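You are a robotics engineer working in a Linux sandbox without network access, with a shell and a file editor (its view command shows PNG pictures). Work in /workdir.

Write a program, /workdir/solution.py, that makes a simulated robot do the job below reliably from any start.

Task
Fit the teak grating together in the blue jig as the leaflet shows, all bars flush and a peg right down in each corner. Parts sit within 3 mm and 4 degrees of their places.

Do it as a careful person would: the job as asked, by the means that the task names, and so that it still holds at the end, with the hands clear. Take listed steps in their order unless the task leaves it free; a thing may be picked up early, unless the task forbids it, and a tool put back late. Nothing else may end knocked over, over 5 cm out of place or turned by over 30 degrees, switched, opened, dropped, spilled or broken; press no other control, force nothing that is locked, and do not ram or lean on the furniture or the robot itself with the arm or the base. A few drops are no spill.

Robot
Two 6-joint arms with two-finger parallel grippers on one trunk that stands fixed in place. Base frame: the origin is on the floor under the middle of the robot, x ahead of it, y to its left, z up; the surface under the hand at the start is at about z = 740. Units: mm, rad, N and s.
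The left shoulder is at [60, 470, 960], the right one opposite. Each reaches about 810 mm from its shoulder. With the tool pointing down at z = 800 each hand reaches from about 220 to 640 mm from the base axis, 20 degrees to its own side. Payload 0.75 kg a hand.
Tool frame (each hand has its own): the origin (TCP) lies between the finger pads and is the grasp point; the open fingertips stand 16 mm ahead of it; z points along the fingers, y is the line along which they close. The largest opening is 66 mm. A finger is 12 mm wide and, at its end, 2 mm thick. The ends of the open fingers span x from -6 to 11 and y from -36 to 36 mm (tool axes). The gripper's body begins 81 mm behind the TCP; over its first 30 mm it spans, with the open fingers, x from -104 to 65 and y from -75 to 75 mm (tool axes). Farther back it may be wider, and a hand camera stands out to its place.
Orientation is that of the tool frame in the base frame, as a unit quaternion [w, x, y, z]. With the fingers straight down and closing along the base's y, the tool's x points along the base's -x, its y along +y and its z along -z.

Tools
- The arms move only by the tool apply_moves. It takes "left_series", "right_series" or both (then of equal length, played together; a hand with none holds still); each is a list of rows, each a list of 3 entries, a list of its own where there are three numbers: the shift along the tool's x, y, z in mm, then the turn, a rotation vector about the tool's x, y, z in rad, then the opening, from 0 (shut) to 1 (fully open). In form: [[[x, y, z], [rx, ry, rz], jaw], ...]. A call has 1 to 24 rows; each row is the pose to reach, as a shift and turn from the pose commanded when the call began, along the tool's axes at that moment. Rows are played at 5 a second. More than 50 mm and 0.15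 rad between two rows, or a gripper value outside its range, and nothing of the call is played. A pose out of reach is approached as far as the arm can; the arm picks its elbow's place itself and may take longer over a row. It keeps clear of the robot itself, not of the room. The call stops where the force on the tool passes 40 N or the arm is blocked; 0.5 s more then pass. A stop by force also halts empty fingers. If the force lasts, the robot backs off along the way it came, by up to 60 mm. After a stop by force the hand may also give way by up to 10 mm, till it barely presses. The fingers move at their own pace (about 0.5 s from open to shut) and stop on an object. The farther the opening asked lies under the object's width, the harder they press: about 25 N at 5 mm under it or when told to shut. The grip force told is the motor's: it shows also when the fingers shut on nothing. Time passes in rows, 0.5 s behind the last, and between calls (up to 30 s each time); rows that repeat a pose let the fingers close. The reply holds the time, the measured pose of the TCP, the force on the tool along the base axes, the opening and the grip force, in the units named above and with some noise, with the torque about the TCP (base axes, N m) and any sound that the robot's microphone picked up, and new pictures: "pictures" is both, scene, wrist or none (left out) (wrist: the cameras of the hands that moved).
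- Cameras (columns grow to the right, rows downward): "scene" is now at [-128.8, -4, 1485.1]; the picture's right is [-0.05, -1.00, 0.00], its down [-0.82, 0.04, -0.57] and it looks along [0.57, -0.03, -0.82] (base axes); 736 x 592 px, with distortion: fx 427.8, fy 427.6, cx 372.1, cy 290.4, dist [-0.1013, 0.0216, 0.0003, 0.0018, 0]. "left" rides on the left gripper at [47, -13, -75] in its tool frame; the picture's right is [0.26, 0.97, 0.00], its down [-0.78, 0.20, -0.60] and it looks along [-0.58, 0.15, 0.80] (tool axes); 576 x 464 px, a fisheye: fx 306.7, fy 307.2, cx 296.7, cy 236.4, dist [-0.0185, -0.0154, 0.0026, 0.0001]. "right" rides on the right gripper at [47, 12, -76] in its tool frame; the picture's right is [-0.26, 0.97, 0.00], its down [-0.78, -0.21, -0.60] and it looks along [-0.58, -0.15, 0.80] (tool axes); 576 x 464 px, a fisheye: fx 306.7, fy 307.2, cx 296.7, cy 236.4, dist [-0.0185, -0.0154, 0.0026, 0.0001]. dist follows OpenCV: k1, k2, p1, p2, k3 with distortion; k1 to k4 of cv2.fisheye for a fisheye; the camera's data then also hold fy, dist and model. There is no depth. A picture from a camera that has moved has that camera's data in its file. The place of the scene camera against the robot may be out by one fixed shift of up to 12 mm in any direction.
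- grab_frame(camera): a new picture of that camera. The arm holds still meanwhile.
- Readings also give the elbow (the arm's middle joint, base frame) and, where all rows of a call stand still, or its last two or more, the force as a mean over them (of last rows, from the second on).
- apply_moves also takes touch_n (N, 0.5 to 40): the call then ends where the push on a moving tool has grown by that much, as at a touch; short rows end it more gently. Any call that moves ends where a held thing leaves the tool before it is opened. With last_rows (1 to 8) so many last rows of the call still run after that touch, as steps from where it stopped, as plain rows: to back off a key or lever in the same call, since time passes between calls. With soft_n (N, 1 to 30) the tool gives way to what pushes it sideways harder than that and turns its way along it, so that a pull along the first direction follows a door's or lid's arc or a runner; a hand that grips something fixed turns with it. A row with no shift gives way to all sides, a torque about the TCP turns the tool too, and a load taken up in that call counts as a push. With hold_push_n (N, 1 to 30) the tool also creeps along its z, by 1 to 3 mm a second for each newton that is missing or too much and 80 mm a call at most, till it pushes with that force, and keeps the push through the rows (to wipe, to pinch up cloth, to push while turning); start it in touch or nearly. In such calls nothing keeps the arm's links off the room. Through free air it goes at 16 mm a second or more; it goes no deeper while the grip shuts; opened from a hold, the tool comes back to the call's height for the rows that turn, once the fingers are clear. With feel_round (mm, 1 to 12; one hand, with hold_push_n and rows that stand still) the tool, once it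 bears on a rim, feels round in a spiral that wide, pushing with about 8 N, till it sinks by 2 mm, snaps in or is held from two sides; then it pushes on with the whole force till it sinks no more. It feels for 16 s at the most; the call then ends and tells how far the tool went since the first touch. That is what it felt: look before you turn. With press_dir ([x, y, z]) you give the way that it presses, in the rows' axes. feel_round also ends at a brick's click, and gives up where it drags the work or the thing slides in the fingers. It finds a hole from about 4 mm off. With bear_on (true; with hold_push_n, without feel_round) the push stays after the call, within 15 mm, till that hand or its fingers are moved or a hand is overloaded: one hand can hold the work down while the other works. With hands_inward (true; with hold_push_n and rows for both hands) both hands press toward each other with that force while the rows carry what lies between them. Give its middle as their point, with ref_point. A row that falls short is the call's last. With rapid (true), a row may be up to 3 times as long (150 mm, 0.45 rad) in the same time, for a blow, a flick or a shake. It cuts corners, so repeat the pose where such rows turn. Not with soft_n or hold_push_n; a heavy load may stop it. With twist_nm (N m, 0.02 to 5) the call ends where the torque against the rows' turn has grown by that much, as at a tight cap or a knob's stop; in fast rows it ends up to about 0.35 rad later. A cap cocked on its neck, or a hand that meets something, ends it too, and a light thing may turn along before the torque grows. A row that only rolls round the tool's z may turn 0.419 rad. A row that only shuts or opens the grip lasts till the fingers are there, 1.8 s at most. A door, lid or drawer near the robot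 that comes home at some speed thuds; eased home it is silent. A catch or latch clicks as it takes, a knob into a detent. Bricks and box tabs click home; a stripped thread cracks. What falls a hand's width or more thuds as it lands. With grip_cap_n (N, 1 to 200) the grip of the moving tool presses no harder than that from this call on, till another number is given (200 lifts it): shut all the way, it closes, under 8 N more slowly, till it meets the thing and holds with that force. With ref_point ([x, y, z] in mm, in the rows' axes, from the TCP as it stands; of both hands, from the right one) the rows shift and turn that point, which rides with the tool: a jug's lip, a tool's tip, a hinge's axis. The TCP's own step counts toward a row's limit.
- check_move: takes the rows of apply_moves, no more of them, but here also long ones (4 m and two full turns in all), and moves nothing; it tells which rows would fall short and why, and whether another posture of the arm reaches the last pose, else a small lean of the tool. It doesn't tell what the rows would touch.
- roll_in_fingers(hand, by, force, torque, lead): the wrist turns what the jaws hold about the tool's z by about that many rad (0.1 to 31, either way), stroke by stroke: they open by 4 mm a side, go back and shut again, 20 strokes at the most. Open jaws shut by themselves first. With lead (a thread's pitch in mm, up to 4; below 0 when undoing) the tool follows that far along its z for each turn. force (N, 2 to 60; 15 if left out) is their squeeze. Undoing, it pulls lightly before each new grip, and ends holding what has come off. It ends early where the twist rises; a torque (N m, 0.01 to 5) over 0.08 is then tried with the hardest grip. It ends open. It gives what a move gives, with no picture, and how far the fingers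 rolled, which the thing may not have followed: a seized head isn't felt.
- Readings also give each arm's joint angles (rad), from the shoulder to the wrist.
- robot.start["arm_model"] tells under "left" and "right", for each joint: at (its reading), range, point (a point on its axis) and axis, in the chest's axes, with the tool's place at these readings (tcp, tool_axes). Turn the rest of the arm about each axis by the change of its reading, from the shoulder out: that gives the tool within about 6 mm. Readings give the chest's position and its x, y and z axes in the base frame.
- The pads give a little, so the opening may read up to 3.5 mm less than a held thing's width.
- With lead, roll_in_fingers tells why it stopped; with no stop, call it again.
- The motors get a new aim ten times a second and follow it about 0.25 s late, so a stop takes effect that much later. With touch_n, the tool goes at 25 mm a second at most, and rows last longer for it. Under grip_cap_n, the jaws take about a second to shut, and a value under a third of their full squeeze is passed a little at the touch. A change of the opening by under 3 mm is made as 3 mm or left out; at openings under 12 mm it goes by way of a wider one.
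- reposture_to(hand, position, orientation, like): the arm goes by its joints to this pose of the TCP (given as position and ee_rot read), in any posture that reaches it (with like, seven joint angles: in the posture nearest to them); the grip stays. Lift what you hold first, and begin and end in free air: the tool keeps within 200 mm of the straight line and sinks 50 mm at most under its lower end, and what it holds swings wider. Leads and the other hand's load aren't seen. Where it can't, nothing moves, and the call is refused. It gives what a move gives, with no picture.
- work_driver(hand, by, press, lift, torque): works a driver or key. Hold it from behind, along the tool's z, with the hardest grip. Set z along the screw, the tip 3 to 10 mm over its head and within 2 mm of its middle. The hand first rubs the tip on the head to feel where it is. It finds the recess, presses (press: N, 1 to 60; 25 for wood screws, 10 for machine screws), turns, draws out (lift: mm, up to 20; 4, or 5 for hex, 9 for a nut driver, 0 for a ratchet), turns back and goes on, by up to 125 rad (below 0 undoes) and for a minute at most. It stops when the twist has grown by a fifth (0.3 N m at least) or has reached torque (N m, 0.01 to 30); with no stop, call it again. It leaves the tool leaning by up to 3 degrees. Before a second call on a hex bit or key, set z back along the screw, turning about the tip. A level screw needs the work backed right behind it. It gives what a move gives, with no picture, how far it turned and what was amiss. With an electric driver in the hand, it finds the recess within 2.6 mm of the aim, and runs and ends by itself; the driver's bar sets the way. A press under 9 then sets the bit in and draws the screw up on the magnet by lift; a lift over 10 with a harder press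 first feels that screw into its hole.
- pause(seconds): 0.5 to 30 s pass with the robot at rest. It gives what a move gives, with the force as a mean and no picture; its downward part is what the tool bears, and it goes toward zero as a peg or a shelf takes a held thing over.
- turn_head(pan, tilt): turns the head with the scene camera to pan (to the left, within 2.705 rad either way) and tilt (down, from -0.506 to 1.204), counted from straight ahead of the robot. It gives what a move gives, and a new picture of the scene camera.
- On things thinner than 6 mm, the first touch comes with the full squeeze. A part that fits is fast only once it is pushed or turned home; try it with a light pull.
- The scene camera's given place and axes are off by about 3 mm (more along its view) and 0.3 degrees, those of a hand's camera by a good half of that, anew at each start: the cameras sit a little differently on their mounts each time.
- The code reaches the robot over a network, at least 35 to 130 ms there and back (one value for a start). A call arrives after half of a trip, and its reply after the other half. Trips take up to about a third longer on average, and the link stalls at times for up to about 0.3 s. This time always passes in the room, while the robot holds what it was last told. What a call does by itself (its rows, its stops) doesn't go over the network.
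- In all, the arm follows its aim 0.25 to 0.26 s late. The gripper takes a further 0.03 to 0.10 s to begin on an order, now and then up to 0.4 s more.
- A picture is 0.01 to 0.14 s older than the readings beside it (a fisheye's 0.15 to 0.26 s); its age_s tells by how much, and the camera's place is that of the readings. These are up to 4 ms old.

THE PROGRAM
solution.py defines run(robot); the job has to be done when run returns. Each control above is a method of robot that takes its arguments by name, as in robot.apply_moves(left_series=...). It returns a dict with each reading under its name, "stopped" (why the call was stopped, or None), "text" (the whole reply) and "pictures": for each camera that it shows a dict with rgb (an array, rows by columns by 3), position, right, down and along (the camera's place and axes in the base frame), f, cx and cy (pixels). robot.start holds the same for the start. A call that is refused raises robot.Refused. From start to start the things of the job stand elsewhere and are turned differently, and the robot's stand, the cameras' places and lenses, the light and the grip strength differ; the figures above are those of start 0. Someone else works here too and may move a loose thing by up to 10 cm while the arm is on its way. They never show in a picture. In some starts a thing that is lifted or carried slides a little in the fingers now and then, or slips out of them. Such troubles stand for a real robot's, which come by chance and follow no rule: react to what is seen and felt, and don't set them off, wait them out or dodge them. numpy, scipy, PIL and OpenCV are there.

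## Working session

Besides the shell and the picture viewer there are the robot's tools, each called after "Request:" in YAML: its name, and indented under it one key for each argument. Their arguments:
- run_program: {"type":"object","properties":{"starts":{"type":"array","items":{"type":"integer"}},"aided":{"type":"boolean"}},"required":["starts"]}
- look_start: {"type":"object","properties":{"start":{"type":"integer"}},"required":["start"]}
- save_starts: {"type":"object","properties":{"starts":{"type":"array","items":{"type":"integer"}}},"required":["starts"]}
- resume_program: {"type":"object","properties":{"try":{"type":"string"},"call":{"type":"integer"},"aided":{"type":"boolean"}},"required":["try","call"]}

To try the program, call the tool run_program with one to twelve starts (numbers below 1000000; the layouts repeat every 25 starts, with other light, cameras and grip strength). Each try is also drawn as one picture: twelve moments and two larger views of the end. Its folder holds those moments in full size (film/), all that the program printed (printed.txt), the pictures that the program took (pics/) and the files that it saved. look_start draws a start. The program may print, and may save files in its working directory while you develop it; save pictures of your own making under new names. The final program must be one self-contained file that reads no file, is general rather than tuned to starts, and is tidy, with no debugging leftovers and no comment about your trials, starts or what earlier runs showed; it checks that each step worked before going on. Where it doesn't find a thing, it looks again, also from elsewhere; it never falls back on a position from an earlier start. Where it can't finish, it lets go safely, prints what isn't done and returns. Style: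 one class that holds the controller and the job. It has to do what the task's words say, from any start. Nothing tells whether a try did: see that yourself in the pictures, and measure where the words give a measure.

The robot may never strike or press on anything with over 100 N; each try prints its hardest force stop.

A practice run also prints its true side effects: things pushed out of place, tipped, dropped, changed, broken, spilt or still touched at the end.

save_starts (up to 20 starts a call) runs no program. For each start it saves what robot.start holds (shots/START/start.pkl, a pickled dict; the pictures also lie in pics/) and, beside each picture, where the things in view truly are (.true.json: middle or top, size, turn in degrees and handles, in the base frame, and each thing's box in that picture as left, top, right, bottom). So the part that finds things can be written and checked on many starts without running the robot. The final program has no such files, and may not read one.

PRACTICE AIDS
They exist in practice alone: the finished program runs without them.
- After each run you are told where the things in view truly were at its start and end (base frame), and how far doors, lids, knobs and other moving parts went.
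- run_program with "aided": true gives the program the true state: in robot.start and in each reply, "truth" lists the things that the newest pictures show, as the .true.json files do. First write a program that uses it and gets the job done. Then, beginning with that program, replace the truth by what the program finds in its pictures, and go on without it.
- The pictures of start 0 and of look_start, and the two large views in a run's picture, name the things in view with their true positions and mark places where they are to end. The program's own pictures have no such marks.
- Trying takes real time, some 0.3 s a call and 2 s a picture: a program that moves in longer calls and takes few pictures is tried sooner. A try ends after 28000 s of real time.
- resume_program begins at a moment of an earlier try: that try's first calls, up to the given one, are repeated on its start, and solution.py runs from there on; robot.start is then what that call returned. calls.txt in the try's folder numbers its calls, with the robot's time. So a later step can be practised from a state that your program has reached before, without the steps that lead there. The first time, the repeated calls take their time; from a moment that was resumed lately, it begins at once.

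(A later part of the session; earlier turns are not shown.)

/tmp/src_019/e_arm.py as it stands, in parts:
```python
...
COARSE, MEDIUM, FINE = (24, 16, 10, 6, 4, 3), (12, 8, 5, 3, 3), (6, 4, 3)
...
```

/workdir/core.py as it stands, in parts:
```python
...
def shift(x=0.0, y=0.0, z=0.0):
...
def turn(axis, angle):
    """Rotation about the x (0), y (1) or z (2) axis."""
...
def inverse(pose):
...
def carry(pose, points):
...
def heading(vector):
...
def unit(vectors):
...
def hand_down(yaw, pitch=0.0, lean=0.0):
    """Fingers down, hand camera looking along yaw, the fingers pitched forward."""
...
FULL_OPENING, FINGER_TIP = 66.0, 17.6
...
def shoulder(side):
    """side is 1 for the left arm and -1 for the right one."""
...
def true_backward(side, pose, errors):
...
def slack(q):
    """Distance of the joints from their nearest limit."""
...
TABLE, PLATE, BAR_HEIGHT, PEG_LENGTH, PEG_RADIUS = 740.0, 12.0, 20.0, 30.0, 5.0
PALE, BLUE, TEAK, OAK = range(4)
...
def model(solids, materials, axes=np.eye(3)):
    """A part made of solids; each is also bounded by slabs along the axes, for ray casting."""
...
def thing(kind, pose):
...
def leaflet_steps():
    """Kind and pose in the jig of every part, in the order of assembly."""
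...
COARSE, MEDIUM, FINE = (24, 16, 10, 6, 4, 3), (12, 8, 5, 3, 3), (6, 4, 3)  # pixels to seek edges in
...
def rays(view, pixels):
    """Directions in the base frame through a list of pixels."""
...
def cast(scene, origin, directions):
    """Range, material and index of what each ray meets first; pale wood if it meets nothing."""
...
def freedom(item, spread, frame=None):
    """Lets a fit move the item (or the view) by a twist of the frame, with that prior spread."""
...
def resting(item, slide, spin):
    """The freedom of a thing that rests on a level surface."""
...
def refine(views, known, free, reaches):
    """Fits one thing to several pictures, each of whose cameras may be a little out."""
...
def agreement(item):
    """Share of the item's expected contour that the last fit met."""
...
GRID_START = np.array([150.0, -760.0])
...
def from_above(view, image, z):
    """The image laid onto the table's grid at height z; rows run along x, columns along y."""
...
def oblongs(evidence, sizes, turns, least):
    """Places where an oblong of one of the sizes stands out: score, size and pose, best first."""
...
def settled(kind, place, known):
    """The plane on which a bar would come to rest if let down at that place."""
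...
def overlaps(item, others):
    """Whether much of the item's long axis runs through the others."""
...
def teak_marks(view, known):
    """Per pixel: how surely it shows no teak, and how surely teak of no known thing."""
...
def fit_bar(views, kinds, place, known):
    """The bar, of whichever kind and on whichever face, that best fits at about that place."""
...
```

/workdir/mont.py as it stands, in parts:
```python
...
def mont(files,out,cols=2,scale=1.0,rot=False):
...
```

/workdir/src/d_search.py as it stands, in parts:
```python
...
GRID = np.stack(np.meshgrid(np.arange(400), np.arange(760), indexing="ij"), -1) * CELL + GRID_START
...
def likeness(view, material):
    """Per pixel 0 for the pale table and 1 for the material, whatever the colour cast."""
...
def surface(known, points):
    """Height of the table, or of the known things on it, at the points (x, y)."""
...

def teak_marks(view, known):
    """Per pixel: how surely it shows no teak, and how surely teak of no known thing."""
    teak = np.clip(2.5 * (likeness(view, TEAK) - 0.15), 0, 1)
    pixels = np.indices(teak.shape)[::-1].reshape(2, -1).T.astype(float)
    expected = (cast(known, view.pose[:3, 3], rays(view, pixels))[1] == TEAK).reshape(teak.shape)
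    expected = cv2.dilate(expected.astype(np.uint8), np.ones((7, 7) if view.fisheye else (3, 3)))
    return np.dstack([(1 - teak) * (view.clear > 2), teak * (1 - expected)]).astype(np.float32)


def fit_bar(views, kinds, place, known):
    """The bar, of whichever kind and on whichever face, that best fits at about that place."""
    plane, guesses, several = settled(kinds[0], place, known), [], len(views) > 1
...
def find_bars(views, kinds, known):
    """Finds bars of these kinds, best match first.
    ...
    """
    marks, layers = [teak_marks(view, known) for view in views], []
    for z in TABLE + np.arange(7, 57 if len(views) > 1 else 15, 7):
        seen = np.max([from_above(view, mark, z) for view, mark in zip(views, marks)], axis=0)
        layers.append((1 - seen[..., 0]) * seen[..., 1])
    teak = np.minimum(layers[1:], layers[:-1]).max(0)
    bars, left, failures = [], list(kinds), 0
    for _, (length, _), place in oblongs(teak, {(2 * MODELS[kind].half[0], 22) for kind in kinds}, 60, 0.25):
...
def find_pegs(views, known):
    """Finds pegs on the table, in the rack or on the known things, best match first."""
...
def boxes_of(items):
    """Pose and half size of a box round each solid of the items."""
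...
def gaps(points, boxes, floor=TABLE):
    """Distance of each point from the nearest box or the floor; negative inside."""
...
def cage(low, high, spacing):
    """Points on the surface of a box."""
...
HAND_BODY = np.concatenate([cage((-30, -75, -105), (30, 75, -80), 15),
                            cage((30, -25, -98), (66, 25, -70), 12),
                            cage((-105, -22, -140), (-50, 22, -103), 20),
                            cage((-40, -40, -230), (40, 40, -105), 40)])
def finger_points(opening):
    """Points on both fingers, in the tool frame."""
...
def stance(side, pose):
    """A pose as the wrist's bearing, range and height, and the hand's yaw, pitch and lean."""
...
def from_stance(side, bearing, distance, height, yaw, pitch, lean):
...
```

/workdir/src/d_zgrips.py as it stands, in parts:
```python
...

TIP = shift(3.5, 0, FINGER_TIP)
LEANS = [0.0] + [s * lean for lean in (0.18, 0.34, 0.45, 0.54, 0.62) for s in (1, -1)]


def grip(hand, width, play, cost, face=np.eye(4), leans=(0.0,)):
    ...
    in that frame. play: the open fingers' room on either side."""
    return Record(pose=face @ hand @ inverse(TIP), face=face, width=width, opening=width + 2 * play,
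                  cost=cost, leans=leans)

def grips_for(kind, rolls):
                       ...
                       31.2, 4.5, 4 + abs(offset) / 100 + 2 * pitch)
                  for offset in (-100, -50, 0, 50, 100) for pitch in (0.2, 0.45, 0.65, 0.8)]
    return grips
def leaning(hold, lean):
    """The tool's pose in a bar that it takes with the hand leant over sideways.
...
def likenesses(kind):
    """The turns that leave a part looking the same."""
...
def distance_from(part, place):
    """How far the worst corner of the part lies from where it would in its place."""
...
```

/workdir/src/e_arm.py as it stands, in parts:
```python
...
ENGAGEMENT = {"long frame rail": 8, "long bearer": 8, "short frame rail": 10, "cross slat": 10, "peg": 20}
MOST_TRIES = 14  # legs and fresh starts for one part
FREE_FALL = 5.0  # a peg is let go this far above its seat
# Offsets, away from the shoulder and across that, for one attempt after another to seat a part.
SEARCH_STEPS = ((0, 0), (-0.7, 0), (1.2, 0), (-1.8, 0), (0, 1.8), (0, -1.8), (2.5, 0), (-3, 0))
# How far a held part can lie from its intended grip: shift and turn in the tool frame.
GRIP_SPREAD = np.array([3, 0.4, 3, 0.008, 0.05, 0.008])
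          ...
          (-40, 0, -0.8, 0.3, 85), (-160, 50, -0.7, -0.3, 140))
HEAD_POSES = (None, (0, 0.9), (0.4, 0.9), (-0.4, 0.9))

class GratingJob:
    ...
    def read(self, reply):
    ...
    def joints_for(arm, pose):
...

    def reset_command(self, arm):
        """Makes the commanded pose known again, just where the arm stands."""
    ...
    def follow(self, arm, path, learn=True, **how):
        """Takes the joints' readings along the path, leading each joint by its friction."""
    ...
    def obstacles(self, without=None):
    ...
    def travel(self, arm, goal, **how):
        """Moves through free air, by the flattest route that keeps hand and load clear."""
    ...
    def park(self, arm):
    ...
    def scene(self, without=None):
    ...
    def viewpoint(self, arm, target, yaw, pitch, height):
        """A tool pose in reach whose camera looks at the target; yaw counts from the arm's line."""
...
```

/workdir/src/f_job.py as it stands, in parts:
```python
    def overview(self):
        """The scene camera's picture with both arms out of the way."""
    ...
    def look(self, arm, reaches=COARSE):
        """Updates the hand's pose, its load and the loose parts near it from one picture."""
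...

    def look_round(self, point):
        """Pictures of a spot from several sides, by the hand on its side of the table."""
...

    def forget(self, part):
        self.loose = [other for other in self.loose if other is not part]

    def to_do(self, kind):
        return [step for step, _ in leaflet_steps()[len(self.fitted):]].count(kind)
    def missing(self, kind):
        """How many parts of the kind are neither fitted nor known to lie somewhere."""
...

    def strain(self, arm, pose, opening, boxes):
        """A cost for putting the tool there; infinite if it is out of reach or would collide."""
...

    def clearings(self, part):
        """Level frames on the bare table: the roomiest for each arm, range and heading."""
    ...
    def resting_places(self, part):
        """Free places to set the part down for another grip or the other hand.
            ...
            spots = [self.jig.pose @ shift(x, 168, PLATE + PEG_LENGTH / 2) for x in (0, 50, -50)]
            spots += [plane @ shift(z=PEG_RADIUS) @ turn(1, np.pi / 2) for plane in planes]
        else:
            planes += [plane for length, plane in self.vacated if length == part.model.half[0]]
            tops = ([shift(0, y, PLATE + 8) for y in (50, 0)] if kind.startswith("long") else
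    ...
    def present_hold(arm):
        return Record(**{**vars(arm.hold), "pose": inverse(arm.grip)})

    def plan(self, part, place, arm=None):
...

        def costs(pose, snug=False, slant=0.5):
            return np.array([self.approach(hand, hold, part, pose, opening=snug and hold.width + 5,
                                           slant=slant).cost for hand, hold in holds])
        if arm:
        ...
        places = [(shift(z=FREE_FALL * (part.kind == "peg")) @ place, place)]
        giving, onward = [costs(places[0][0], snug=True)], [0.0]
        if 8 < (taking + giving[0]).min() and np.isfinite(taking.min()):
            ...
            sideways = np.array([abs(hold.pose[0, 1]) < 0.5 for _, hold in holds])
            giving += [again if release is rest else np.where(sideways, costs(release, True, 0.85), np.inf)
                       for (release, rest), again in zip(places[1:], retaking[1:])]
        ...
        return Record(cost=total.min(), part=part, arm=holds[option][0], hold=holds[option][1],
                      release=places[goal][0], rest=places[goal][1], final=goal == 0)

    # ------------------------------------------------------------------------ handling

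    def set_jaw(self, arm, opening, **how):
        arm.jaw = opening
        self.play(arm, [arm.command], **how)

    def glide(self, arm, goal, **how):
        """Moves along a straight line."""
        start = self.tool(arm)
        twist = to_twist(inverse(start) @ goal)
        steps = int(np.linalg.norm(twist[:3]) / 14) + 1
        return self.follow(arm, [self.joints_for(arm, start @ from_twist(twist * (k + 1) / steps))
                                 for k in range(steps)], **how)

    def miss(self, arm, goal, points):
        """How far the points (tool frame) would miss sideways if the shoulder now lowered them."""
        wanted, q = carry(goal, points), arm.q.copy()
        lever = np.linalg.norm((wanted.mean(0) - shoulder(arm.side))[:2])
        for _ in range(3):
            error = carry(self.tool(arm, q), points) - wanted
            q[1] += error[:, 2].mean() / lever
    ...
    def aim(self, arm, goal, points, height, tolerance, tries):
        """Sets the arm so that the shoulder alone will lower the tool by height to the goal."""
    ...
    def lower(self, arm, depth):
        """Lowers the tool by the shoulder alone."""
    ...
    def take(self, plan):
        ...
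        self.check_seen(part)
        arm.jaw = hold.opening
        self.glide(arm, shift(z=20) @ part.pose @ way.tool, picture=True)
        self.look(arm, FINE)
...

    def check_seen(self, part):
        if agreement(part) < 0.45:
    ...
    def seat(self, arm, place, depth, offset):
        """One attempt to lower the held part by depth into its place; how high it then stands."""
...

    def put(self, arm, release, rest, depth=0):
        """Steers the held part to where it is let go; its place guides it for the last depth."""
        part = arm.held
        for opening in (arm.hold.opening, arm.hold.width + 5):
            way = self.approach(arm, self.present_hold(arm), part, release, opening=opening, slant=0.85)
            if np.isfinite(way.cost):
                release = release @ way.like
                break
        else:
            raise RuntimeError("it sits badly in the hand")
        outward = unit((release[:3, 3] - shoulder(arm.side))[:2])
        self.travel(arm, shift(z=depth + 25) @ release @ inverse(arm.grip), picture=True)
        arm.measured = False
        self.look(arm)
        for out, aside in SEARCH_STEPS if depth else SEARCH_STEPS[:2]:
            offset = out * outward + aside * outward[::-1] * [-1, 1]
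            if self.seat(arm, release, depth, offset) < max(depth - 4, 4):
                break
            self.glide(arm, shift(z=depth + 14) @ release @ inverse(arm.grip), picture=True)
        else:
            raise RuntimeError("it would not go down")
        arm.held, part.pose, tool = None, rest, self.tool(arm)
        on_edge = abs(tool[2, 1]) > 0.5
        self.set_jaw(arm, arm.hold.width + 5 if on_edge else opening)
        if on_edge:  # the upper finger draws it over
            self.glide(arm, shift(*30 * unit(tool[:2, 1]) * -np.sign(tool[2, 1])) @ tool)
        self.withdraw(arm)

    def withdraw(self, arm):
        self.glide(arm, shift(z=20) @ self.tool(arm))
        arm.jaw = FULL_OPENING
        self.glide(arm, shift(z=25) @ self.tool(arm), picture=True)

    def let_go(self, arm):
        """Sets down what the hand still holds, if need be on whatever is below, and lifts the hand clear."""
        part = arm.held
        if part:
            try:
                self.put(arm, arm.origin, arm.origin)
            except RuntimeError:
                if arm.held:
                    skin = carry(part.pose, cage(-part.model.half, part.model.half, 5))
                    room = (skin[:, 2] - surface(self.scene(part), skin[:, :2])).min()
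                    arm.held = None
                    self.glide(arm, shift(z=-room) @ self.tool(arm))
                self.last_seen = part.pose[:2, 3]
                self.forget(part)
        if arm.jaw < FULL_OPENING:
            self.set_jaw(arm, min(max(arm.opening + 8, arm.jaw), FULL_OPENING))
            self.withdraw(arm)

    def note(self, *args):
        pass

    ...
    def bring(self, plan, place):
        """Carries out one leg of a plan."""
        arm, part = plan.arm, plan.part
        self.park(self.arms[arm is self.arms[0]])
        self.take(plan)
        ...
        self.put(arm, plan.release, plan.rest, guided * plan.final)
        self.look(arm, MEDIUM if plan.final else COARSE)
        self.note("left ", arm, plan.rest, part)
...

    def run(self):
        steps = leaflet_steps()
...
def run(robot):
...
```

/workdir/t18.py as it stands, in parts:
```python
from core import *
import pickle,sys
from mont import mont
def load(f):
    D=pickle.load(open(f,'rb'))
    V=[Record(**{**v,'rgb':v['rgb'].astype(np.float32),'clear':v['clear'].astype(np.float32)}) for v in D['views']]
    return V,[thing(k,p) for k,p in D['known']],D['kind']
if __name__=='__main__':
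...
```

View /workdir/v/m1.jpg

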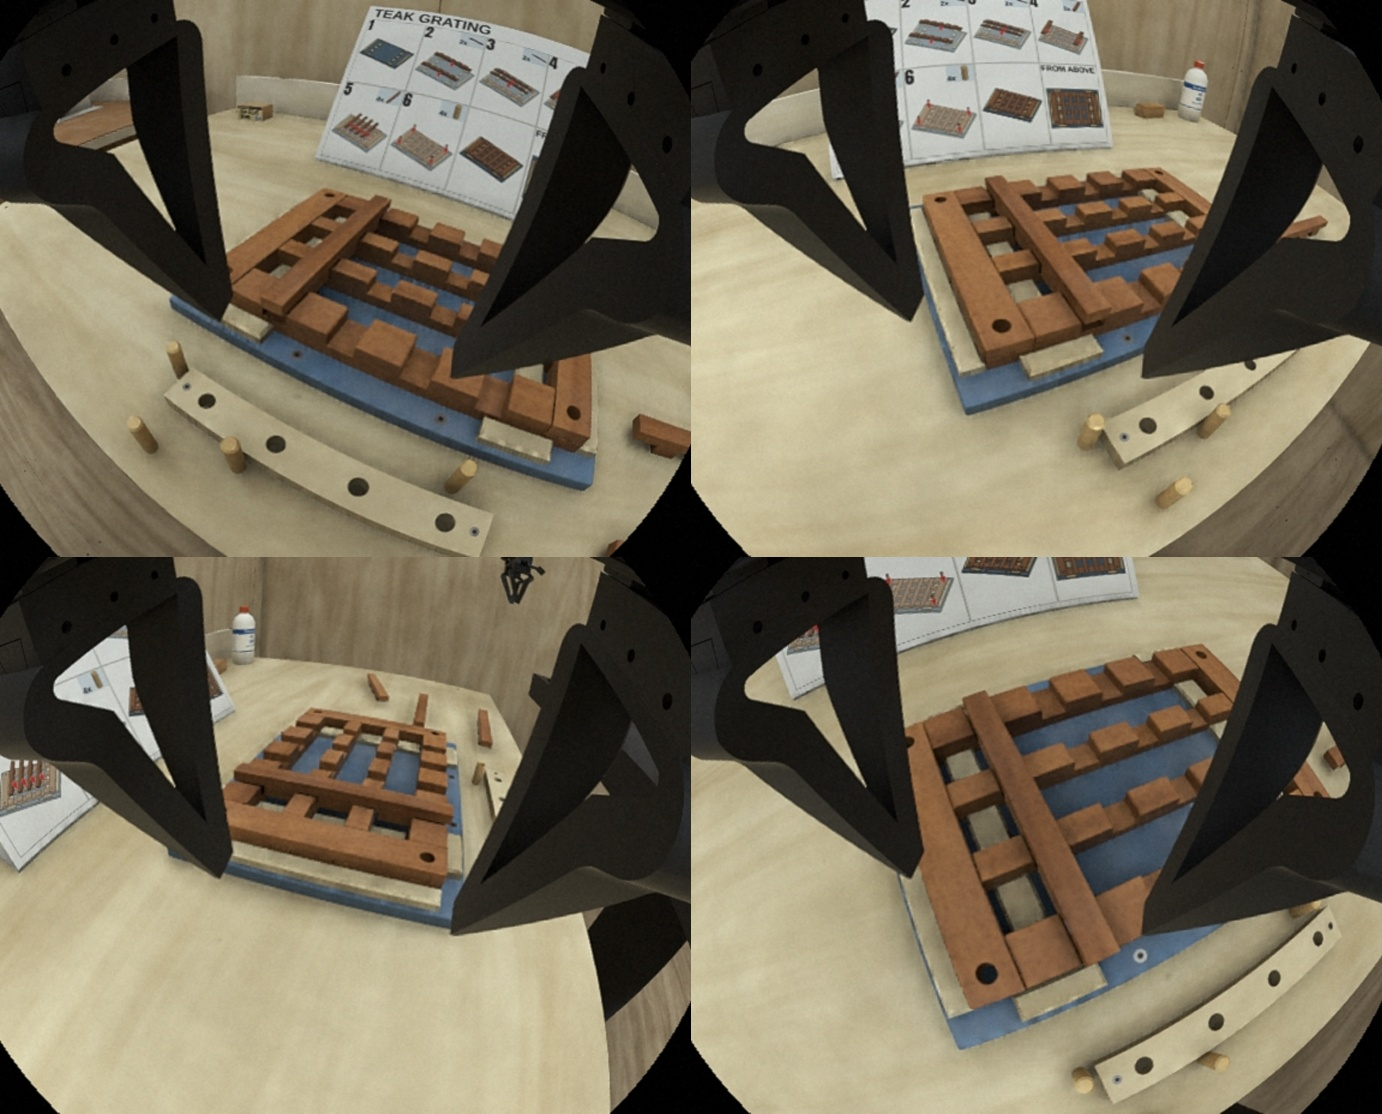

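```bash
cd /workdir && cat > t19.py <<'E'
from t18 import *
np.set_printoptions(linewidth=200,suppress=True,precision=1)
V,K,kind=load(sys.argv[1])
marks=[teak_marks(v,K) for v in V]; layers=[]; ims=[]
for z in TABLE+np.arange(7,57,7):
    seen=np.max([from_above(v,m,z) for v,m in zip(V,marks)],axis=0); layers.append((1-seen[...,0])*seen[...,1])
    ims.append(np.dstack([seen[...,0],0*seen[...,0],seen[...,1]])[110:260,370:500][::-1,::-1]*255)
teak=np.minimum(layers[1:],layers[:-1]).max(0)
mont([i.astype(np.uint8) for i in ims]+[np.dstack([teak[110:260,370:500][::-1,::-1]*255]*3).astype(np.uint8)],'v/m1.jpg',5,2)
for sc,_,p in oblongs(teak,{(192,22)},60,0.15)[:6]:
    b=fit_bar(V,[kind],p,K)
    print(round(sc,2),p[:2,3],np.degrees(heading(p[:,0])).round(),settled(kind,p,K)[2,3].round(),'->',b.pose[:3,3],Rotation.from_matrix(b.pose[:3,:3]).as_euler('ZYX',degrees=True),b.met,b.in_sight,overlaps(b,K))
place=K[0].pose@leaflet_steps()[6][1]; print(place[:3,3])
for dx in (-3,0):
  b=thing(kind,shift(dx,0,10)@place); refine(V,K,freedom(b,[6,6,5,.25,.05,.04]),COARSE[1:]); print(b.pose[:3,3],b.met,b.in_sight)
E
python t19.py runs/022_start30/round3.pkl; for s in 27 28 29 30 31 32; do awk '/^TAKE/{if(n)printf "%s%d ",k,n; n=0; k=substr($3,1,1)} /aimed/{n++} END{print k n}' runs/022_start$s/log.txt; done
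```

```text
0.71 [ 904.8 -344.3] 123.0 740.0 -> [ 903.3 -345.8  750.8] [122.7   0.2  -2.7] 12 62 False
0.7 [ 910.8 -352.9] 120.0 740.0 -> [ 910.5 -353.5  750. ] [119.5  -0.    0. ] 12 53 False
0.65 [ 900.1 -339. ] 126.0 740.0 -> [ 898.8 -339.9  750. ] [125.9   0.   -0. ] 9 59 False
0.62 [872.1 478.8] 36.0 740.0 -> [871.3 479.9 750. ] [36.8 -0.  -0. ] 9 28 False
0.62 [ 914.1 -362.2] 117.0 740.0 -> [ 916.1 -360.4  749.9] [117.7   0.3  -1.1] 10 56 False
0.62 [873.3 477.9] 39.0 740.0 -> [874.2 476.7 750.1] [38.3 -0.1  1.4] 7 28 False
[514.9 119.  762. ]
[512.2 119.1 772. ] 127 133
[512.3 119.1 772. ] 127 133
l1 l1 l1 l1 s1 s1 s1 c1 c1 c1 c1 c9 c1 c0
l1 l3 l1 l1 l1 s1 s1 s1 c3 c1 c1 c1 p1 p1 p1 p1
l1 l1 l1 l1 s1 s1 s1 c1 c1 c3 c3 c1 p1 p1 p1 p2
l1 l1 l1 l1 s1 s1 s1 c1 c0
l1 l1 l1 l1 s1 s1 s1 c1 c1 c1 c1 c1 p1 p1 p2 p1
l2 l1 l1 l1 s1 s1 s1 s1 c1 c6 c1 c1 c1 c1 p1 p1 p1 p1
```

View /workdir/v/m1.jpg

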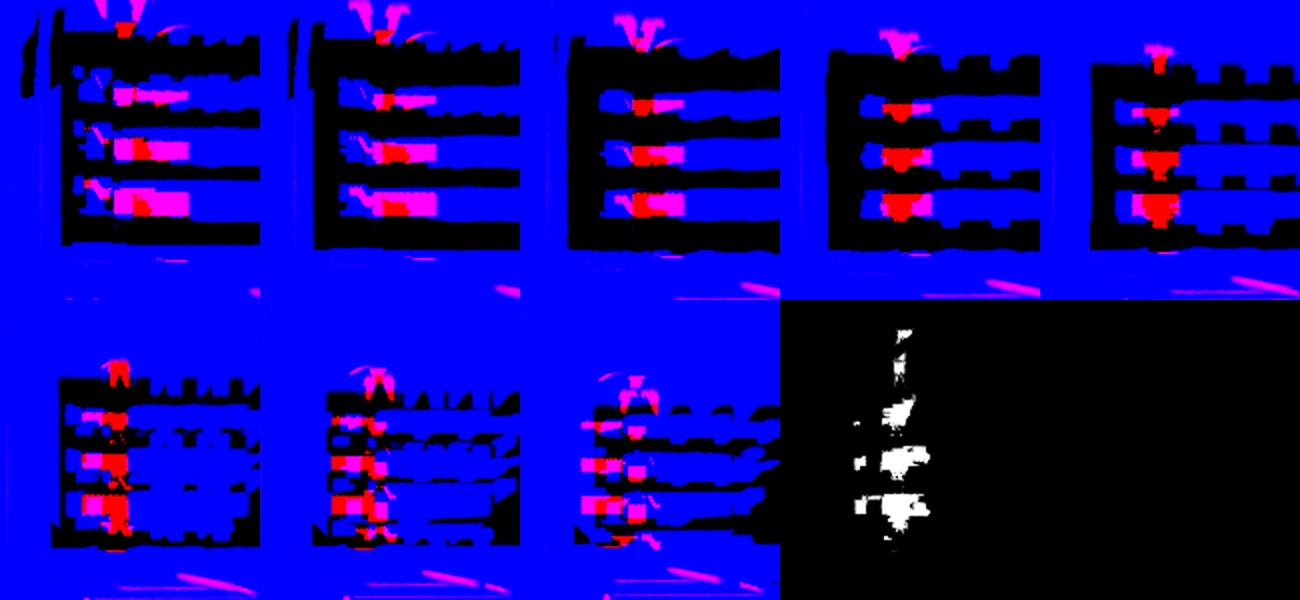

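```bash
cd /workdir && cp -r src src_022.bak; grep -h -B3 -A12 "TROUBLE" runs/022_start28/log.txt runs/022_start32/log.txt runs/022_start29/log.txt | grep "TROUBLE\|FOUND\|TAKE\|STOP" | cut -c1-160; grep -h "TROUBLE\|FOUND" runs/021_start0/log.txt | cut -c1-160; python - <<'E'
import pickle
D=pickle.load(open('/workdir/shots/0/start.pkl','rb'))
print([ (j['range']) for j in D['arm_model']['left']['joints']] if 'joints' in D['arm_model']['left'] else D['arm_model']['left'].keys())
E
cat shots/0/pics/000_scene.true.json | head -c 900
```

```text
   !!STOP stopped in row 6 (right hand): the held thing left the tool; the comma 572.9 call 254
TROUBLE it slipped out of the fingers at [ 313.5 -237.8  787.3] call 255
FOUND [(array([ 316., -235.,  750.]), array([87.,  0.,  0.]), '510/552')]
TAKE 9 cross slat [ 316.2 -235.   750. ] roll 0 right final cost 2.1 at [-49.5   0.    0.6] pitch 0.05 w 18.0 lean -0.0 call 264 t605
   !!STOP stopped in row 7 (left hand): the held thing left the tool; the comman 320.7 call 142
TROUBLE it slipped out of the fingers at [627.7 464.4 785.9] call 143
FOUND [(array([624., 465., 750.]), array([177.,   0.,  -0.]), '589/614')]
TAKE 4 short frame rail [624.2 464.8 750. ] roll 0 left final cost 1.4 at [-49.5   0.    0.6] pitch 0.05 w 30.0 lean 0.0 call 151 t348
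TAKE 0 long frame rail [685.7 469.4 750. ] roll 0 left final cost 12.1 at [-100.     2.2    5.6] pitch 0.8 w 31.2 lean -0.0 call 16 t63
TROUBLE it is not where it was at [685.7 469.4 750. ] call 18
FOUND [(array([715., 542., 750.]), array([169.,   0.,   0.]), '755/772')]
TAKE 0 long frame rail [715.1 541.6 750. ] roll 0 left final cost 12.1 at [-100.     2.2    5.6] pitch 0.8 w 31.2 lean -0.0 call 24 t107
dict_keys(['at', 'range', 'point', 'axis', 'slides', 'tcp', 'tool_axes'])
{"time_s": 0.0, "things": [{"name": "long frame rail", "centre": [544.0, 458.0, 750.0], "size": [292.0, 30.0, 20.0], "yaw": 178.0, "tilt": 0, "foot_top_z": [740.0, 760.0], "box": [133, 196, 180, 295]}, {"name": "long bearer", "centre": [620.0, 349.0, 750.0], "size": [292.0, 18.0, 20.0], "yaw": 20.0, "tilt": 0, "foot_top_z": [740.0, 760.0], "box": [196, 177, 226, 261]}, {"name": "long bearer", "centre": [367.0, 254.0, 750.0], "size": [292.0, 18.0, 20.0], "yaw": 80.0, "tilt": 0, "foot_top_z": [740.0, 760.0], "box": [167, 289, 304, 314]}, {"name": "long frame rail", "centre": [566.0, 219.0, 750.0], "size": [292.0, 30.0, 20.0], "yaw": 5.0, "tilt": 0, "foot_top_z": [740.0, 760.0], "box": [251, 191, 268, 281]}, {"name": "short frame rail", "centre": [406.0, -381.0, 750.0], "size": [192.0, 30.0, 20.0], "yaw": -91.0, "tilt": 0, "foot_top_z": [740.0, 760.0], "box": [489, 264, 580, 281]}, {"name":
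```

```bash
cd /workdir && python - <<'E'
import re
def sub(path, old, new):
    s=open(path).read(); assert s.count(old)==1,(path,old,s.count(old)); open(path,'w').write(s.replace(old,new))
def between(path, a, b, new):
    s=open(path).read(); i=s.index(a); j=s.index(b,i); open(path,'w').write(s[:i]+new+s[j:])
F='src/f_job.py'; D='src/d_search.py'; G='src/d_zgrips.py'; E='src/e_arm.py'
# ---- grips
sub(G,'for pitch in (0.2, 0.45, 0.65, 0.8)]','for pitch in (0.2, 0.45, 0.65, 0.8, 0.9)]')
sub(G,'''    return Record(pose=face @ hand @ inverse(TIP), face=face, width=width, opening=width + 2 * play,
                  cost=cost, leans=leans)''','''    return Record(pose=face @ hand @ inverse(TIP), face=face, width=width, cost=cost, leans=leans,
                  openings=(width + 2 * play, width + 5), leeway=0)''')
sub(G,'TIP = shift(3.5, 0, FINGER_TIP)\n','TIP = shift(3.5, 0, FINGER_TIP)\nTIP_CORNER = shift(8.4, 0, FINGER_TIP)  # the lowest point of a hand that is pitched forward\n')
# ---- search
between(D,'def teak_marks','def fit_bar','''def teak_marks(view, known):
    """Per pixel: how surely it shows no teak, and how much it speaks for teak of no known thing."""
    teak = np.clip(2.5 * (likeness(view, TEAK) - 0.15), 0, 1)
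    pixels = np.indices(teak.shape)[::-1].reshape(2, -1).T.astype(float)
    expected = (cast(known, view.pose[:3, 3], rays(view, pixels))[1] == TEAK).reshape(teak.shape)
    expected = cv2.dilate(expected.astype(np.uint8), np.ones((7, 7) if view.fisheye else (3, 3)))
    masking = 0.65 if view.fisheye else 1
    return np.dstack([(1 - teak) * (view.clear > 2), teak * (1 - masking * expected)]).astype(np.float32)


''')
sub(D,'''    marks, layers = [teak_marks(view, known) for view in views], []
    for z in TABLE + np.arange(7, 57 if len(views) > 1 else 15, 7):
        seen = np.max([from_above(view, mark, z) for view, mark in zip(views, marks)], axis=0)
        layers.append((1 - seen[..., 0]) * seen[..., 1])
    teak = np.minimum(layers[1:], layers[:-1]).max(0)
''','''    marks, layers, floor = [teak_marks(view, known) for view in views], [], surface(known, GRID)
    for z in TABLE + np.arange(7, 57 if len(views) > 1 else 15, 7):
        seen = np.max([from_above(view, mark, z) for view, mark in zip(views, marks)], axis=0)
        layers.append((1 - seen[..., 0]) * seen[..., 1] * (z > floor))
    teak = np.minimum(layers[1:], layers[:-1]).max(0)
    if len(views) > 1:
        teak *= np.min([np.linalg.norm(GRID - view.pose[:2, 3], axis=2) for view in views], axis=0) < 340
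''')
# ---- constants
between(E,'# Offsets, away','# How far a held','''# Offsets, away from the shoulder and across that, for attempts to seat a part. Between two
# series the part is measured anew over the bare table.
SEAT_OFFSETS = (((0, 0), (-0.7, 0)), ((0, 0), (1.2, 0), (-1.8, 0)), ((0, 1.8), (0, -1.8), (2.5, 0), (-3, 0)))
''')
sub(E,'HEAD_POSES =','''CLOSE_VIEWS = ((0.9, 0, 90), (-0.9, 0, 90), (0, 0.25, 150), (0, -0.25, 150))  # yaw, pitch, height
HEAD_POSES =''')
# ---- job
between(F,'    def look_round','    def forget','''    def look_round(self, arm, point, angles):
        """Pictures of a spot from several sides."""
        self.park(self.other(arm))
        arm.jaw, views = FULL_OPENING, []
        for angle in angles:
            self.travel(arm, self.viewpoint(arm, np.r_[point[:2], TABLE], *angle), picture=True)
            views.append(self.look(arm))
        return views

    def search(self, kind, place):
        """Looks for missing parts of a kind: from above, then closely, ever farther from the last seen."""
        above, spots = self.overview(), [self.last_seen]
        for part in [part for part in self.loose if part.kind != "peg" and part.pose[2, 3] < TABLE + 16]:
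            if agreement(refine([above], self.scene(part), resting(thing(part.kind, part.pose), 6, 0.04),
                                (4, 3, 3))) < 0.3:
                self.forget(part)
        if kind != "peg":
            bars = find_bars([above], [kind] * self.missing(kind), self.scene())
            spots = [bar.pose[:2, 3] for bar in bars] + spots
        raster = product(*(np.linspace(low, high, int((high - low) / 170) + 2) for low, high in zip(*self.area)))
        for spot in spots + sorted(raster, key=lambda point: np.linalg.norm(point - self.last_seen)):
            views = self.look_round(self.arms[int(spot[1] < 0)], spot, CLOSE_VIEWS)
            guesses = [self.measure(thing(kind, shift(z=z) @ place), views) for z in (0, 6, 12)]
            found = [max(guesses, key=agreement)]
            if agreement(found[0]) < 0.75:
                found = (find_pegs(views, self.scene())[:self.missing(kind)] if kind == "peg" else
                         find_bars(views, [kind] * self.missing(kind), self.scene()))
            self.loose += found
            if found:
                return found
        return []

    def measure(self, part, views):
        """Fits a part that rests about where it is thought to."""
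        free = freedom(part, [2, 2, 4, 0.03, 0.03, 0.02], shift(*part.pose[:3, 3]))
        return refine(views, self.scene(part), free, MEDIUM)

''')
between(F,'    def strain','    def clearings','''    def strain(self, arm, pose, boxes, openings, leeway=0):
        """A cost for putting the tool there, and the opening that leaves the fingers most room.

        The cost is infinite if the pose is out of reach or the hand would collide.
        """
        q = true_backward(arm.side, pose, arm.errors)
        if pose[2, 2] > -0.5 or slack(q) < 0:
            return np.inf, None
        reach = min(slack(q), slack(true_backward(arm.side, shift(z=40) @ pose, arm.errors)))
        fingers, opening = max((gaps(carry(pose, finger_points(opening)), boxes).min() + leeway, opening)
                               for opening in openings)
        if reach < 0 or fingers < 0.6 or (body := gaps(carry(pose, HAND_BODY), boxes).min() + leeway) < 6:
            return np.inf, None
        shortfalls = 1 - np.array([reach / 0.12, reach / 0.03, q[4] / 0.55, fingers / 4, body / 15])
        return np.maximum(shortfalls, 0) @ [4, 0 if leeway else 8, 10, 2.5, 3] + 0.3 * abs(q[5]), opening

    def approach(self, arm, hold, part, pose, leans=(0.0,), slant=0.5):
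        """The easiest use of a grip on the part if it lay at that pose, or at one like it.

        slant is the steepest that the line between the jaws may be, before any lean is added.
        """
        likes = [like for like in likenesses(part.kind)
                 if abs((pose @ like @ hold.pose)[2, 1]) < (0.2 if part.kind == "peg" else slant)
                 and (pose @ like @ hold.pose)[2, 2] < -0.5]
        boxes = likes and self.obstacles(part) + boxes_of([thing(part.kind, pose)])
        best = Record(cost=np.inf)
        for lean, like in product(leans, likes):
            if 16 * abs(lean) >= best.cost or abs(lean) * hold.width > 14:
                break
            tool = like @ leaning(hold, lean)
            cost, opening = self.strain(arm, pose @ tool, boxes, hold.openings, hold.leeway)
            if cost + 16 * abs(lean) < best.cost:
                best = Record(cost=cost + 16 * abs(lean), like=like, tool=tool, opening=opening)
        return best

''')
sub(F,'''            spots += [plane @ shift(z=PEG_RADIUS) @ turn(1, np.pi / 2) for plane in planes]
''','''            spots += [plane @ shift(z=PEG_RADIUS) @ turn(1, np.pi / 2) for plane in planes]
            spots += [plane @ shift(z=PEG_LENGTH / 2) for plane in planes[::4]]
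''')
sub(F,'''        return Record(**{**vars(arm.hold), "pose": inverse(arm.grip)})''','''        """The grip as it has turned out; the part may be let go a little above where it is to rest."""
        return Record(**{**vars(arm.hold), "pose": inverse(arm.grip), "leeway": 3})''')
sub(F,'''        def costs(pose, snug=False, slant=0.5):
            return np.array([self.approach(hand, hold, part, pose, opening=snug and hold.width + 5,
                                           slant=slant).cost for hand, hold in holds])''','''        def costs(pose, slant=0.5):
            return np.array([self.approach(*option, part, pose, slant=slant).cost for option in holds])''')
sub(F,'costs(places[0][0], snug=True)','costs(places[0][0])')
sub(F,'costs(release, True, 0.85)','costs(release, 0.85)')
sub(F,'''                      release=places[goal][0], rest=places[goal][1], final=goal == 0)
''','''                      release=places[goal][0], rest=places[goal][1], final=goal == 0)

    def plan_drag(self, part):
        """Arm, tool pose and step that best slide the part to a nearer and roomier spot."""
        boxes, half, options = self.obstacles(part), part.model.half, []
        skin = carry(part.pose, cage(-half, half, 10))
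        skin[:, 2] = np.maximum(skin[:, 2], skin[:, 2].min() + 4)
        extent = abs(part.pose[:3, :3]) @ half
        for bearing, length in product(np.arange(12) * np.pi / 6, (30, 60)):
            step = turn(2, heading(part.pose[:, half.argmax()]) + bearing)[:3, 0] * length
            rooms = [gaps(skin + share * step, boxes, -np.inf) for share in np.linspace(0, 1, 9)]
            if min(room.min() for room in rooms) < min(rooms[0].min(), 2) - 1:
                continue
            point = part.pose[:3, 3] + [0, 0, min(extent[2], half[1:].max())] - step * 0.5 * half[1] / length
            for arm, pitch in product(self.arms, (0.2, 0.6, 0.85, 1.0)):
                outward = (point - shoulder(arm.side))[:2]
                pose = shift(*point) @ hand_down(heading(outward), pitch) @ inverse(TIP_CORNER)
                cost = sum(self.strain(arm, shift(*way) @ pose, boxes, [0])[0] for way in ([0, 0, 2], step))
                cost += max(np.linalg.norm(outward + step[:2]) - 560, 0) / 4 - np.minimum(rooms[-1], 25).mean()
                options.append(Record(cost=cost + 2 * pitch, arm=arm, pose=pose, step=step))
        return min(options, key=lambda option: option.cost, default=Record(cost=np.inf))
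''')
sub(F,'arm.jaw = hold.opening\n','arm.jaw = way.opening\n')
sub(F,'''    def check_seen(self, part):''','''    def drag(self, plan, part):
        """Slides a part along under the shut fingers."""
        arm, tips = plan.arm, TIP_CORNER[None, :3, 3]
        self.park(self.other(arm))
        arm.jaw, start = FULL_OPENING, part.pose[:3, 3]
        self.travel(arm, shift(z=35) @ plan.pose, picture=True)
        self.look(arm)
        self.check_seen(part)
        arm.jaw, pose = 0, shift(*part.pose[:3, 3] - start) @ plan.pose
        self.glide(arm, shift(z=12) @ pose)
        self.aim(arm, pose, tips, 7, 1.5, 4)
        self.lower(arm, (self.tool(arm) - pose)[2, 3] + DRAG_PRESS)
        self.follow(arm, [self.joints_for(arm, shift(*share * plan.step - [0, 0, DRAG_PRESS]) @ pose)
                          for share in np.linspace(0, 1, 13)[1:]], learn=False)
        part.pose = shift(*plan.step) @ part.pose
        self.withdraw(arm)
        self.reset_command(arm)

    def check_seen(self, part):''')
sub(E,'FREE_FALL = 5.0','DRAG_PRESS = 10.0  # the soft arm is sent this far into a part to press on it with a few newtons\nFREE_FALL = 5.0')
between(F,'    def put(self','    def withdraw','''    def put(self, arm, release, rest, depth=0):
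        """Steers the held part to where it is let go; its place guides it for the last depth."""
        part = arm.held
        for series in SEAT_OFFSETS if depth else SEAT_OFFSETS[:1]:
            if series is not SEAT_OFFSETS[0]:
                self.show_load(arm)
            way = self.approach(arm, self.present_hold(arm), part, release, slant=0.85)
            if not np.isfinite(way.cost):
                raise RuntimeError("it sits badly in the hand")
            if self.land(arm, release @ way.like, depth, series):
                break
        else:
            raise RuntimeError("it would not go down")
        arm.held, part.pose, tool = None, rest, self.tool(arm)
        on_edge = abs(tool[2, 1]) > 0.5
        self.set_jaw(arm, min(arm.hold.openings) if on_edge else way.opening)
        if on_edge:  # the upper finger draws it over
            self.glide(arm, shift(*30 * unit(tool[:2, 1]) * -np.sign(tool[2, 1])) @ tool)
        self.withdraw(arm)

    def land(self, arm, place, depth, offsets):
        """Carries the held part to its place and tries to seat it with one offset after another."""
        outward = unit((place[:3, 3] - shoulder(arm.side))[:2])
        self.travel(arm, shift(z=depth + 25) @ place @ inverse(arm.grip), picture=True)
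        arm.measured = False
        self.look(arm)
        for out, aside in offsets:
            if self.seat(arm, place, depth, out * outward + aside * outward[::-1] * [-1, 1]) < max(depth - 4, 4):
                return True
            self.glide(arm, shift(z=depth + 14) @ place @ inverse(arm.grip), picture=True)
        return False

    def show_load(self, arm):
        """Measures the held part over the bare table, against which its whole outline shows."""
        _, _, height, *hand = stance(arm.side, self.tool(arm))
        self.travel(arm, from_stance(arm.side, 0, 330, height + 30, *hand), picture=True)
        arm.measured = False
        self.look(arm)

''')
between(F,'    def let_go','    def note','''    def let_go(self, arm):
        """Sets down what the hand still holds, if need be on whatever is below, and lifts the hand clear."""
        part = arm.held
        if part:
            try:
                spot = min([arm.origin] + [rest for release, rest in self.resting_places(part) if release is rest],
                           key=lambda rest: self.approach(arm, self.present_hold(arm), part, rest).cost)
                self.put(arm, spot, spot)
            except RuntimeError:
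                if arm.held:
                    skin = carry(part.pose, cage(-part.model.half, part.model.half, 5))
                    room = (skin[:, 2] - surface(self.scene(part), skin[:, :2])).min()
                    arm.held = None
                    self.glide(arm, shift(z=-room) @ self.tool(arm))
            self.lose(part)
        if arm.jaw < FULL_OPENING:
            self.set_jaw(arm, min(max(arm.opening + 8, arm.jaw), FULL_OPENING))
            self.withdraw(arm)

''')
sub(F,'''    def to_do(self''','''    def lose(self, part):
        """Marks the part as one that has to be looked for."""
        self.last_seen = part.pose[:2, 3]
        self.forget(part)

    def to_do(self''')
sub(F,'self.park(self.arms[arm is self.arms[0]])','self.park(self.other(arm))')
sub(E,'''    def reset_command(self''','''    def other(self, arm):
        return self.arms[arm is self.arms[0]]

    def reset_command(self''')
between(F,'        self.look(arm, MEDIUM if plan.final','    def run(self)','''        views = self.look_round(arm, plan.rest[:3, 3], CLOSE_VIEWS[:2])
        part.pose = plan.rest
        self.measure(part, views)
        self.note("left ", arm, plan.rest, part)
        if agreement(part) < 0.7:
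            raise RuntimeError("it does not lie as it was put")

    def install(self, kind, place):
        """Fits a part of the kind into that place; False if that could not be done."""
        parts, lost = [], False
        for _ in range(MOST_TRIES):
            part = None
            try:
                for arm in self.arms:
                    self.let_go(arm)
                if self.missing(kind) and (lost or self.missing(kind) == self.to_do(kind)):
                    parts, lost = self.search(kind, place), False
                parts = ([part for part in parts if any(part is other for other in self.loose)]
                         or [part for part in self.loose if part.kind == kind])
                if not parts:
                    return False
                part = min(parts, key=lambda option: distance_from(option, place))
                if distance_from(part, place) > TOLERANCE:
                    plan = min((self.plan(part, place) for part in parts), key=lambda option: option.cost)
                    parts = [part := plan.part]
                    if np.isfinite(plan.cost):
                        self.bring(plan, place)
                    elif np.isfinite((plan := self.plan_drag(part)).cost):
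                        self.drag(plan, part)
                        raise RuntimeError("no grip could take it, so it was slid aside")
                    else:
                        print(f"{kind}: out of reach")
                        return False
                if distance_from(part, place) <= TOLERANCE:
                    part.pose = place
                    self.forget(part)
                    self.fitted.append(part)
                    return True
            except (RuntimeError, self.robot.Refused) as trouble:
                print(f"{kind}: {trouble}")
                lost = True
                if part and not any(arm.held for arm in self.arms):
                    self.lose(part)
        return False

''')
sub(E,'MOST_TRIES = 14','TOLERANCE = 2.5  # a part counts as fitted if no corner of it is seen farther from its place\nMOST_TRIES = 14')
E
python build.py && python t19.py runs/022_start30/round3.pkl >/dev/null; cat > t20.py <<'E'
from t18 import *
import time
np.set_printoptions(linewidth=200,suppress=True,precision=1)
for f in sys.argv[1:]:
    V,K,kind=load(f); t=time.time()
    F=find_pegs(V,K) if kind=='peg' else find_bars(V,[kind],K)
    print(f[5:],kind,[(b.pose[:3,3].round(),Rotation.from_matrix(b.pose[:3,:3]).as_euler('ZYX',degrees=True).round(),b.met,b.in_sight) for b in F],f'{time.time()-t:.0f}s')
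E
python t20.py runs/022_start*/round[1-5].pkl; python t11.py 1 0 0 1 2 4 5 7 8
```

```text
022_start27/round1.pkl cross slat [(array([ 742., -194.,  749.]), array([115.,   0., -90.]), 459, 459)] 7s
022_start28/round1.pkl cross slat [(array([ 316., -235.,  750.]), array([87.,  0.,  0.]), 510, 552)] 5s
022_start29/round1.pkl long frame rail [(array([715., 542., 750.]), array([169.,   0.,   0.]), 755, 772)] 5s
022_start30/round1.pkl long frame rail [(array([494., 332., 750.]), array([-0.,  0.,  0.]), 830, 907)] 5s
022_start30/round2.pkl long frame rail [(array([492., 333., 750.]), array([-1.,  0., -0.]), 805, 872)] 5s
022_start30/round3.pkl cross slat [(array([512., 119., 772.]), array([ 0., -0.,  0.]), 126, 135)] 6s
022_start30/round4.pkl cross slat [] 7s
022_start30/round5.pkl cross slat [] 7s
022_start32/round1.pkl short frame rail [(array([624., 465., 750.]), array([177.,   0.,  -0.]), 589, 614)] 5s
0 [516. -58.] 18s L100/0.05(9)>R96/0.45(4) L L L | R50/0.05(6)>L50/0.05(2) R R R R R46/0.45l0.18(8) | L R L R
1 [ 479. -105.] 29s L100/0.05(6)>R50/0.05(1) L L L | R R50/0.05l0.33(8) R R R R | L R R R2/1.57(14)>R0/0.78(5)
2 [575.  -5.] 24s Lt100/0.80(11) L Lt100/0.45(9) L | R48/0.25(7)>L50/0.05(2) R R50/0.05(7)>L48/0.25(3) R R R50/0.05l0.58(16) | L R L R
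4 [571. -18.] 24s Lt100/0.90(12) L Lt100/0.45(10) L | R48/0.25(7)>L50/0.05(2) R R50/0.05(7)>L48/0.25(3) R R R50/0.05l0.58(16) | L R L R
5 [520.  42.] 24s Lt100/0.45(9) L L L | R50/0.05(6)>L50/0.05(2) R50/0.05l0.18(5) R50/0.05(6)>L50/0.05(2) R50/0.05(5)>L50/0.05(1) R R | L R L R
7 [574.  -7.] 35s Lt100/0.80(13) L Lt100/0.65(10) L | R48/0.25(7)>L50/0.05(2) R R50/0.05(7)>L48/0.25(3) R R R50/0.05l0.43(11) | L R L L0/0.78(9)>R0/0.20(0)
8 [580.  89.] 31s Lt100/0.45(9) L L L | R46/0.45(7)>L50/0.05(2) R R46/0.45(7)>L50/0.05(2) L R46/0.45(7)>L48/0.25(1) R50/0.05l0.58(29)>R46/0.45(11)>L46/0.45(6) | L R L L
```

```bash
cd /workdir && cat > t19.py <<'E'
from t18 import *
import core
np.set_printoptions(linewidth=200,suppress=True,precision=1)
V,K,kind=load(sys.argv[1])
ob=core.oblongs; fb=core.fit_bar
def ob2(ev,*a):
    r=ob(ev,*a); c=np.round((np.mean([v.pose[:2,3] for v in V],0)+[100,0]-GRID_START)/2).astype(int)
    cv2.imwrite('v/m1.jpg',cv2.resize(ev[max(c[0]-130,0):c[0]+130,max(c[1]-180,0):c[1]+180][::-1,::-1]*255,None,fx=2,fy=2))
    print([(round(float(s),2),p[:2,3].round(),round(np.degrees(heading(p[:,0])))) for s,_,p in r[:8]]); return r
def fb2(V,k,p,K):
    b=fb(V,k,p,K); print(p[:2,3],settled(kind,p,K)[2,3].round(),'->',b.pose[:3,3],Rotation.from_matrix(b.pose[:3,:3]).as_euler('ZYX',degrees=True),b.met,b.in_sight,overlaps(b,K)); return b
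core.oblongs=ob2; core.fit_bar=fb2
core.find_bars(V,[kind],K)
E
python t19.py runs/022_start30/round4.pkl
```

```text
[(0.35, array([599., 670.]), 156), (0.35, array([597., 671.]), 156), (0.35, array([595., 672.]), 156), (0.35, array([593., 673.]), 156), (0.35, array([591., 673.]), 156), (0.35, array([590., 674.]), 156), (0.35, array([588., 675.]), 156), (0.35, array([586., 676.]), 156)]
[598.8 670.1] 740.0 -> [598.8 670.2 750.2] [156.1   0.5   0.4] 8 15 False
[596.9 670.9] 740.0 -> [597.1 671.4 750.6] [156.1   1.  -90.9] 11 22 False
[595.1 671.7] 740.0 -> [595.3 672.2 750.5] [156.2   1.1 -90.9] 11 23 False
[593.3 672.5] 740.0 -> [593.3 672.7 750.4] [156.1   0.5   0.7] 8 16 False
[591.5 673.4] 740.0 -> [591.6 673.6 750. ] [156.1   0.    0. ] 8 16 False
[589.6 674.2] 740.0 -> [589.7 674.4 750. ] [156.1   0.    0. ] 8 16 False[ WARN:0@6.368] global loadsave.cpp:1063 imwrite_ Unsupported depth image for selected encoder is fallbacked to CV_8U.
```

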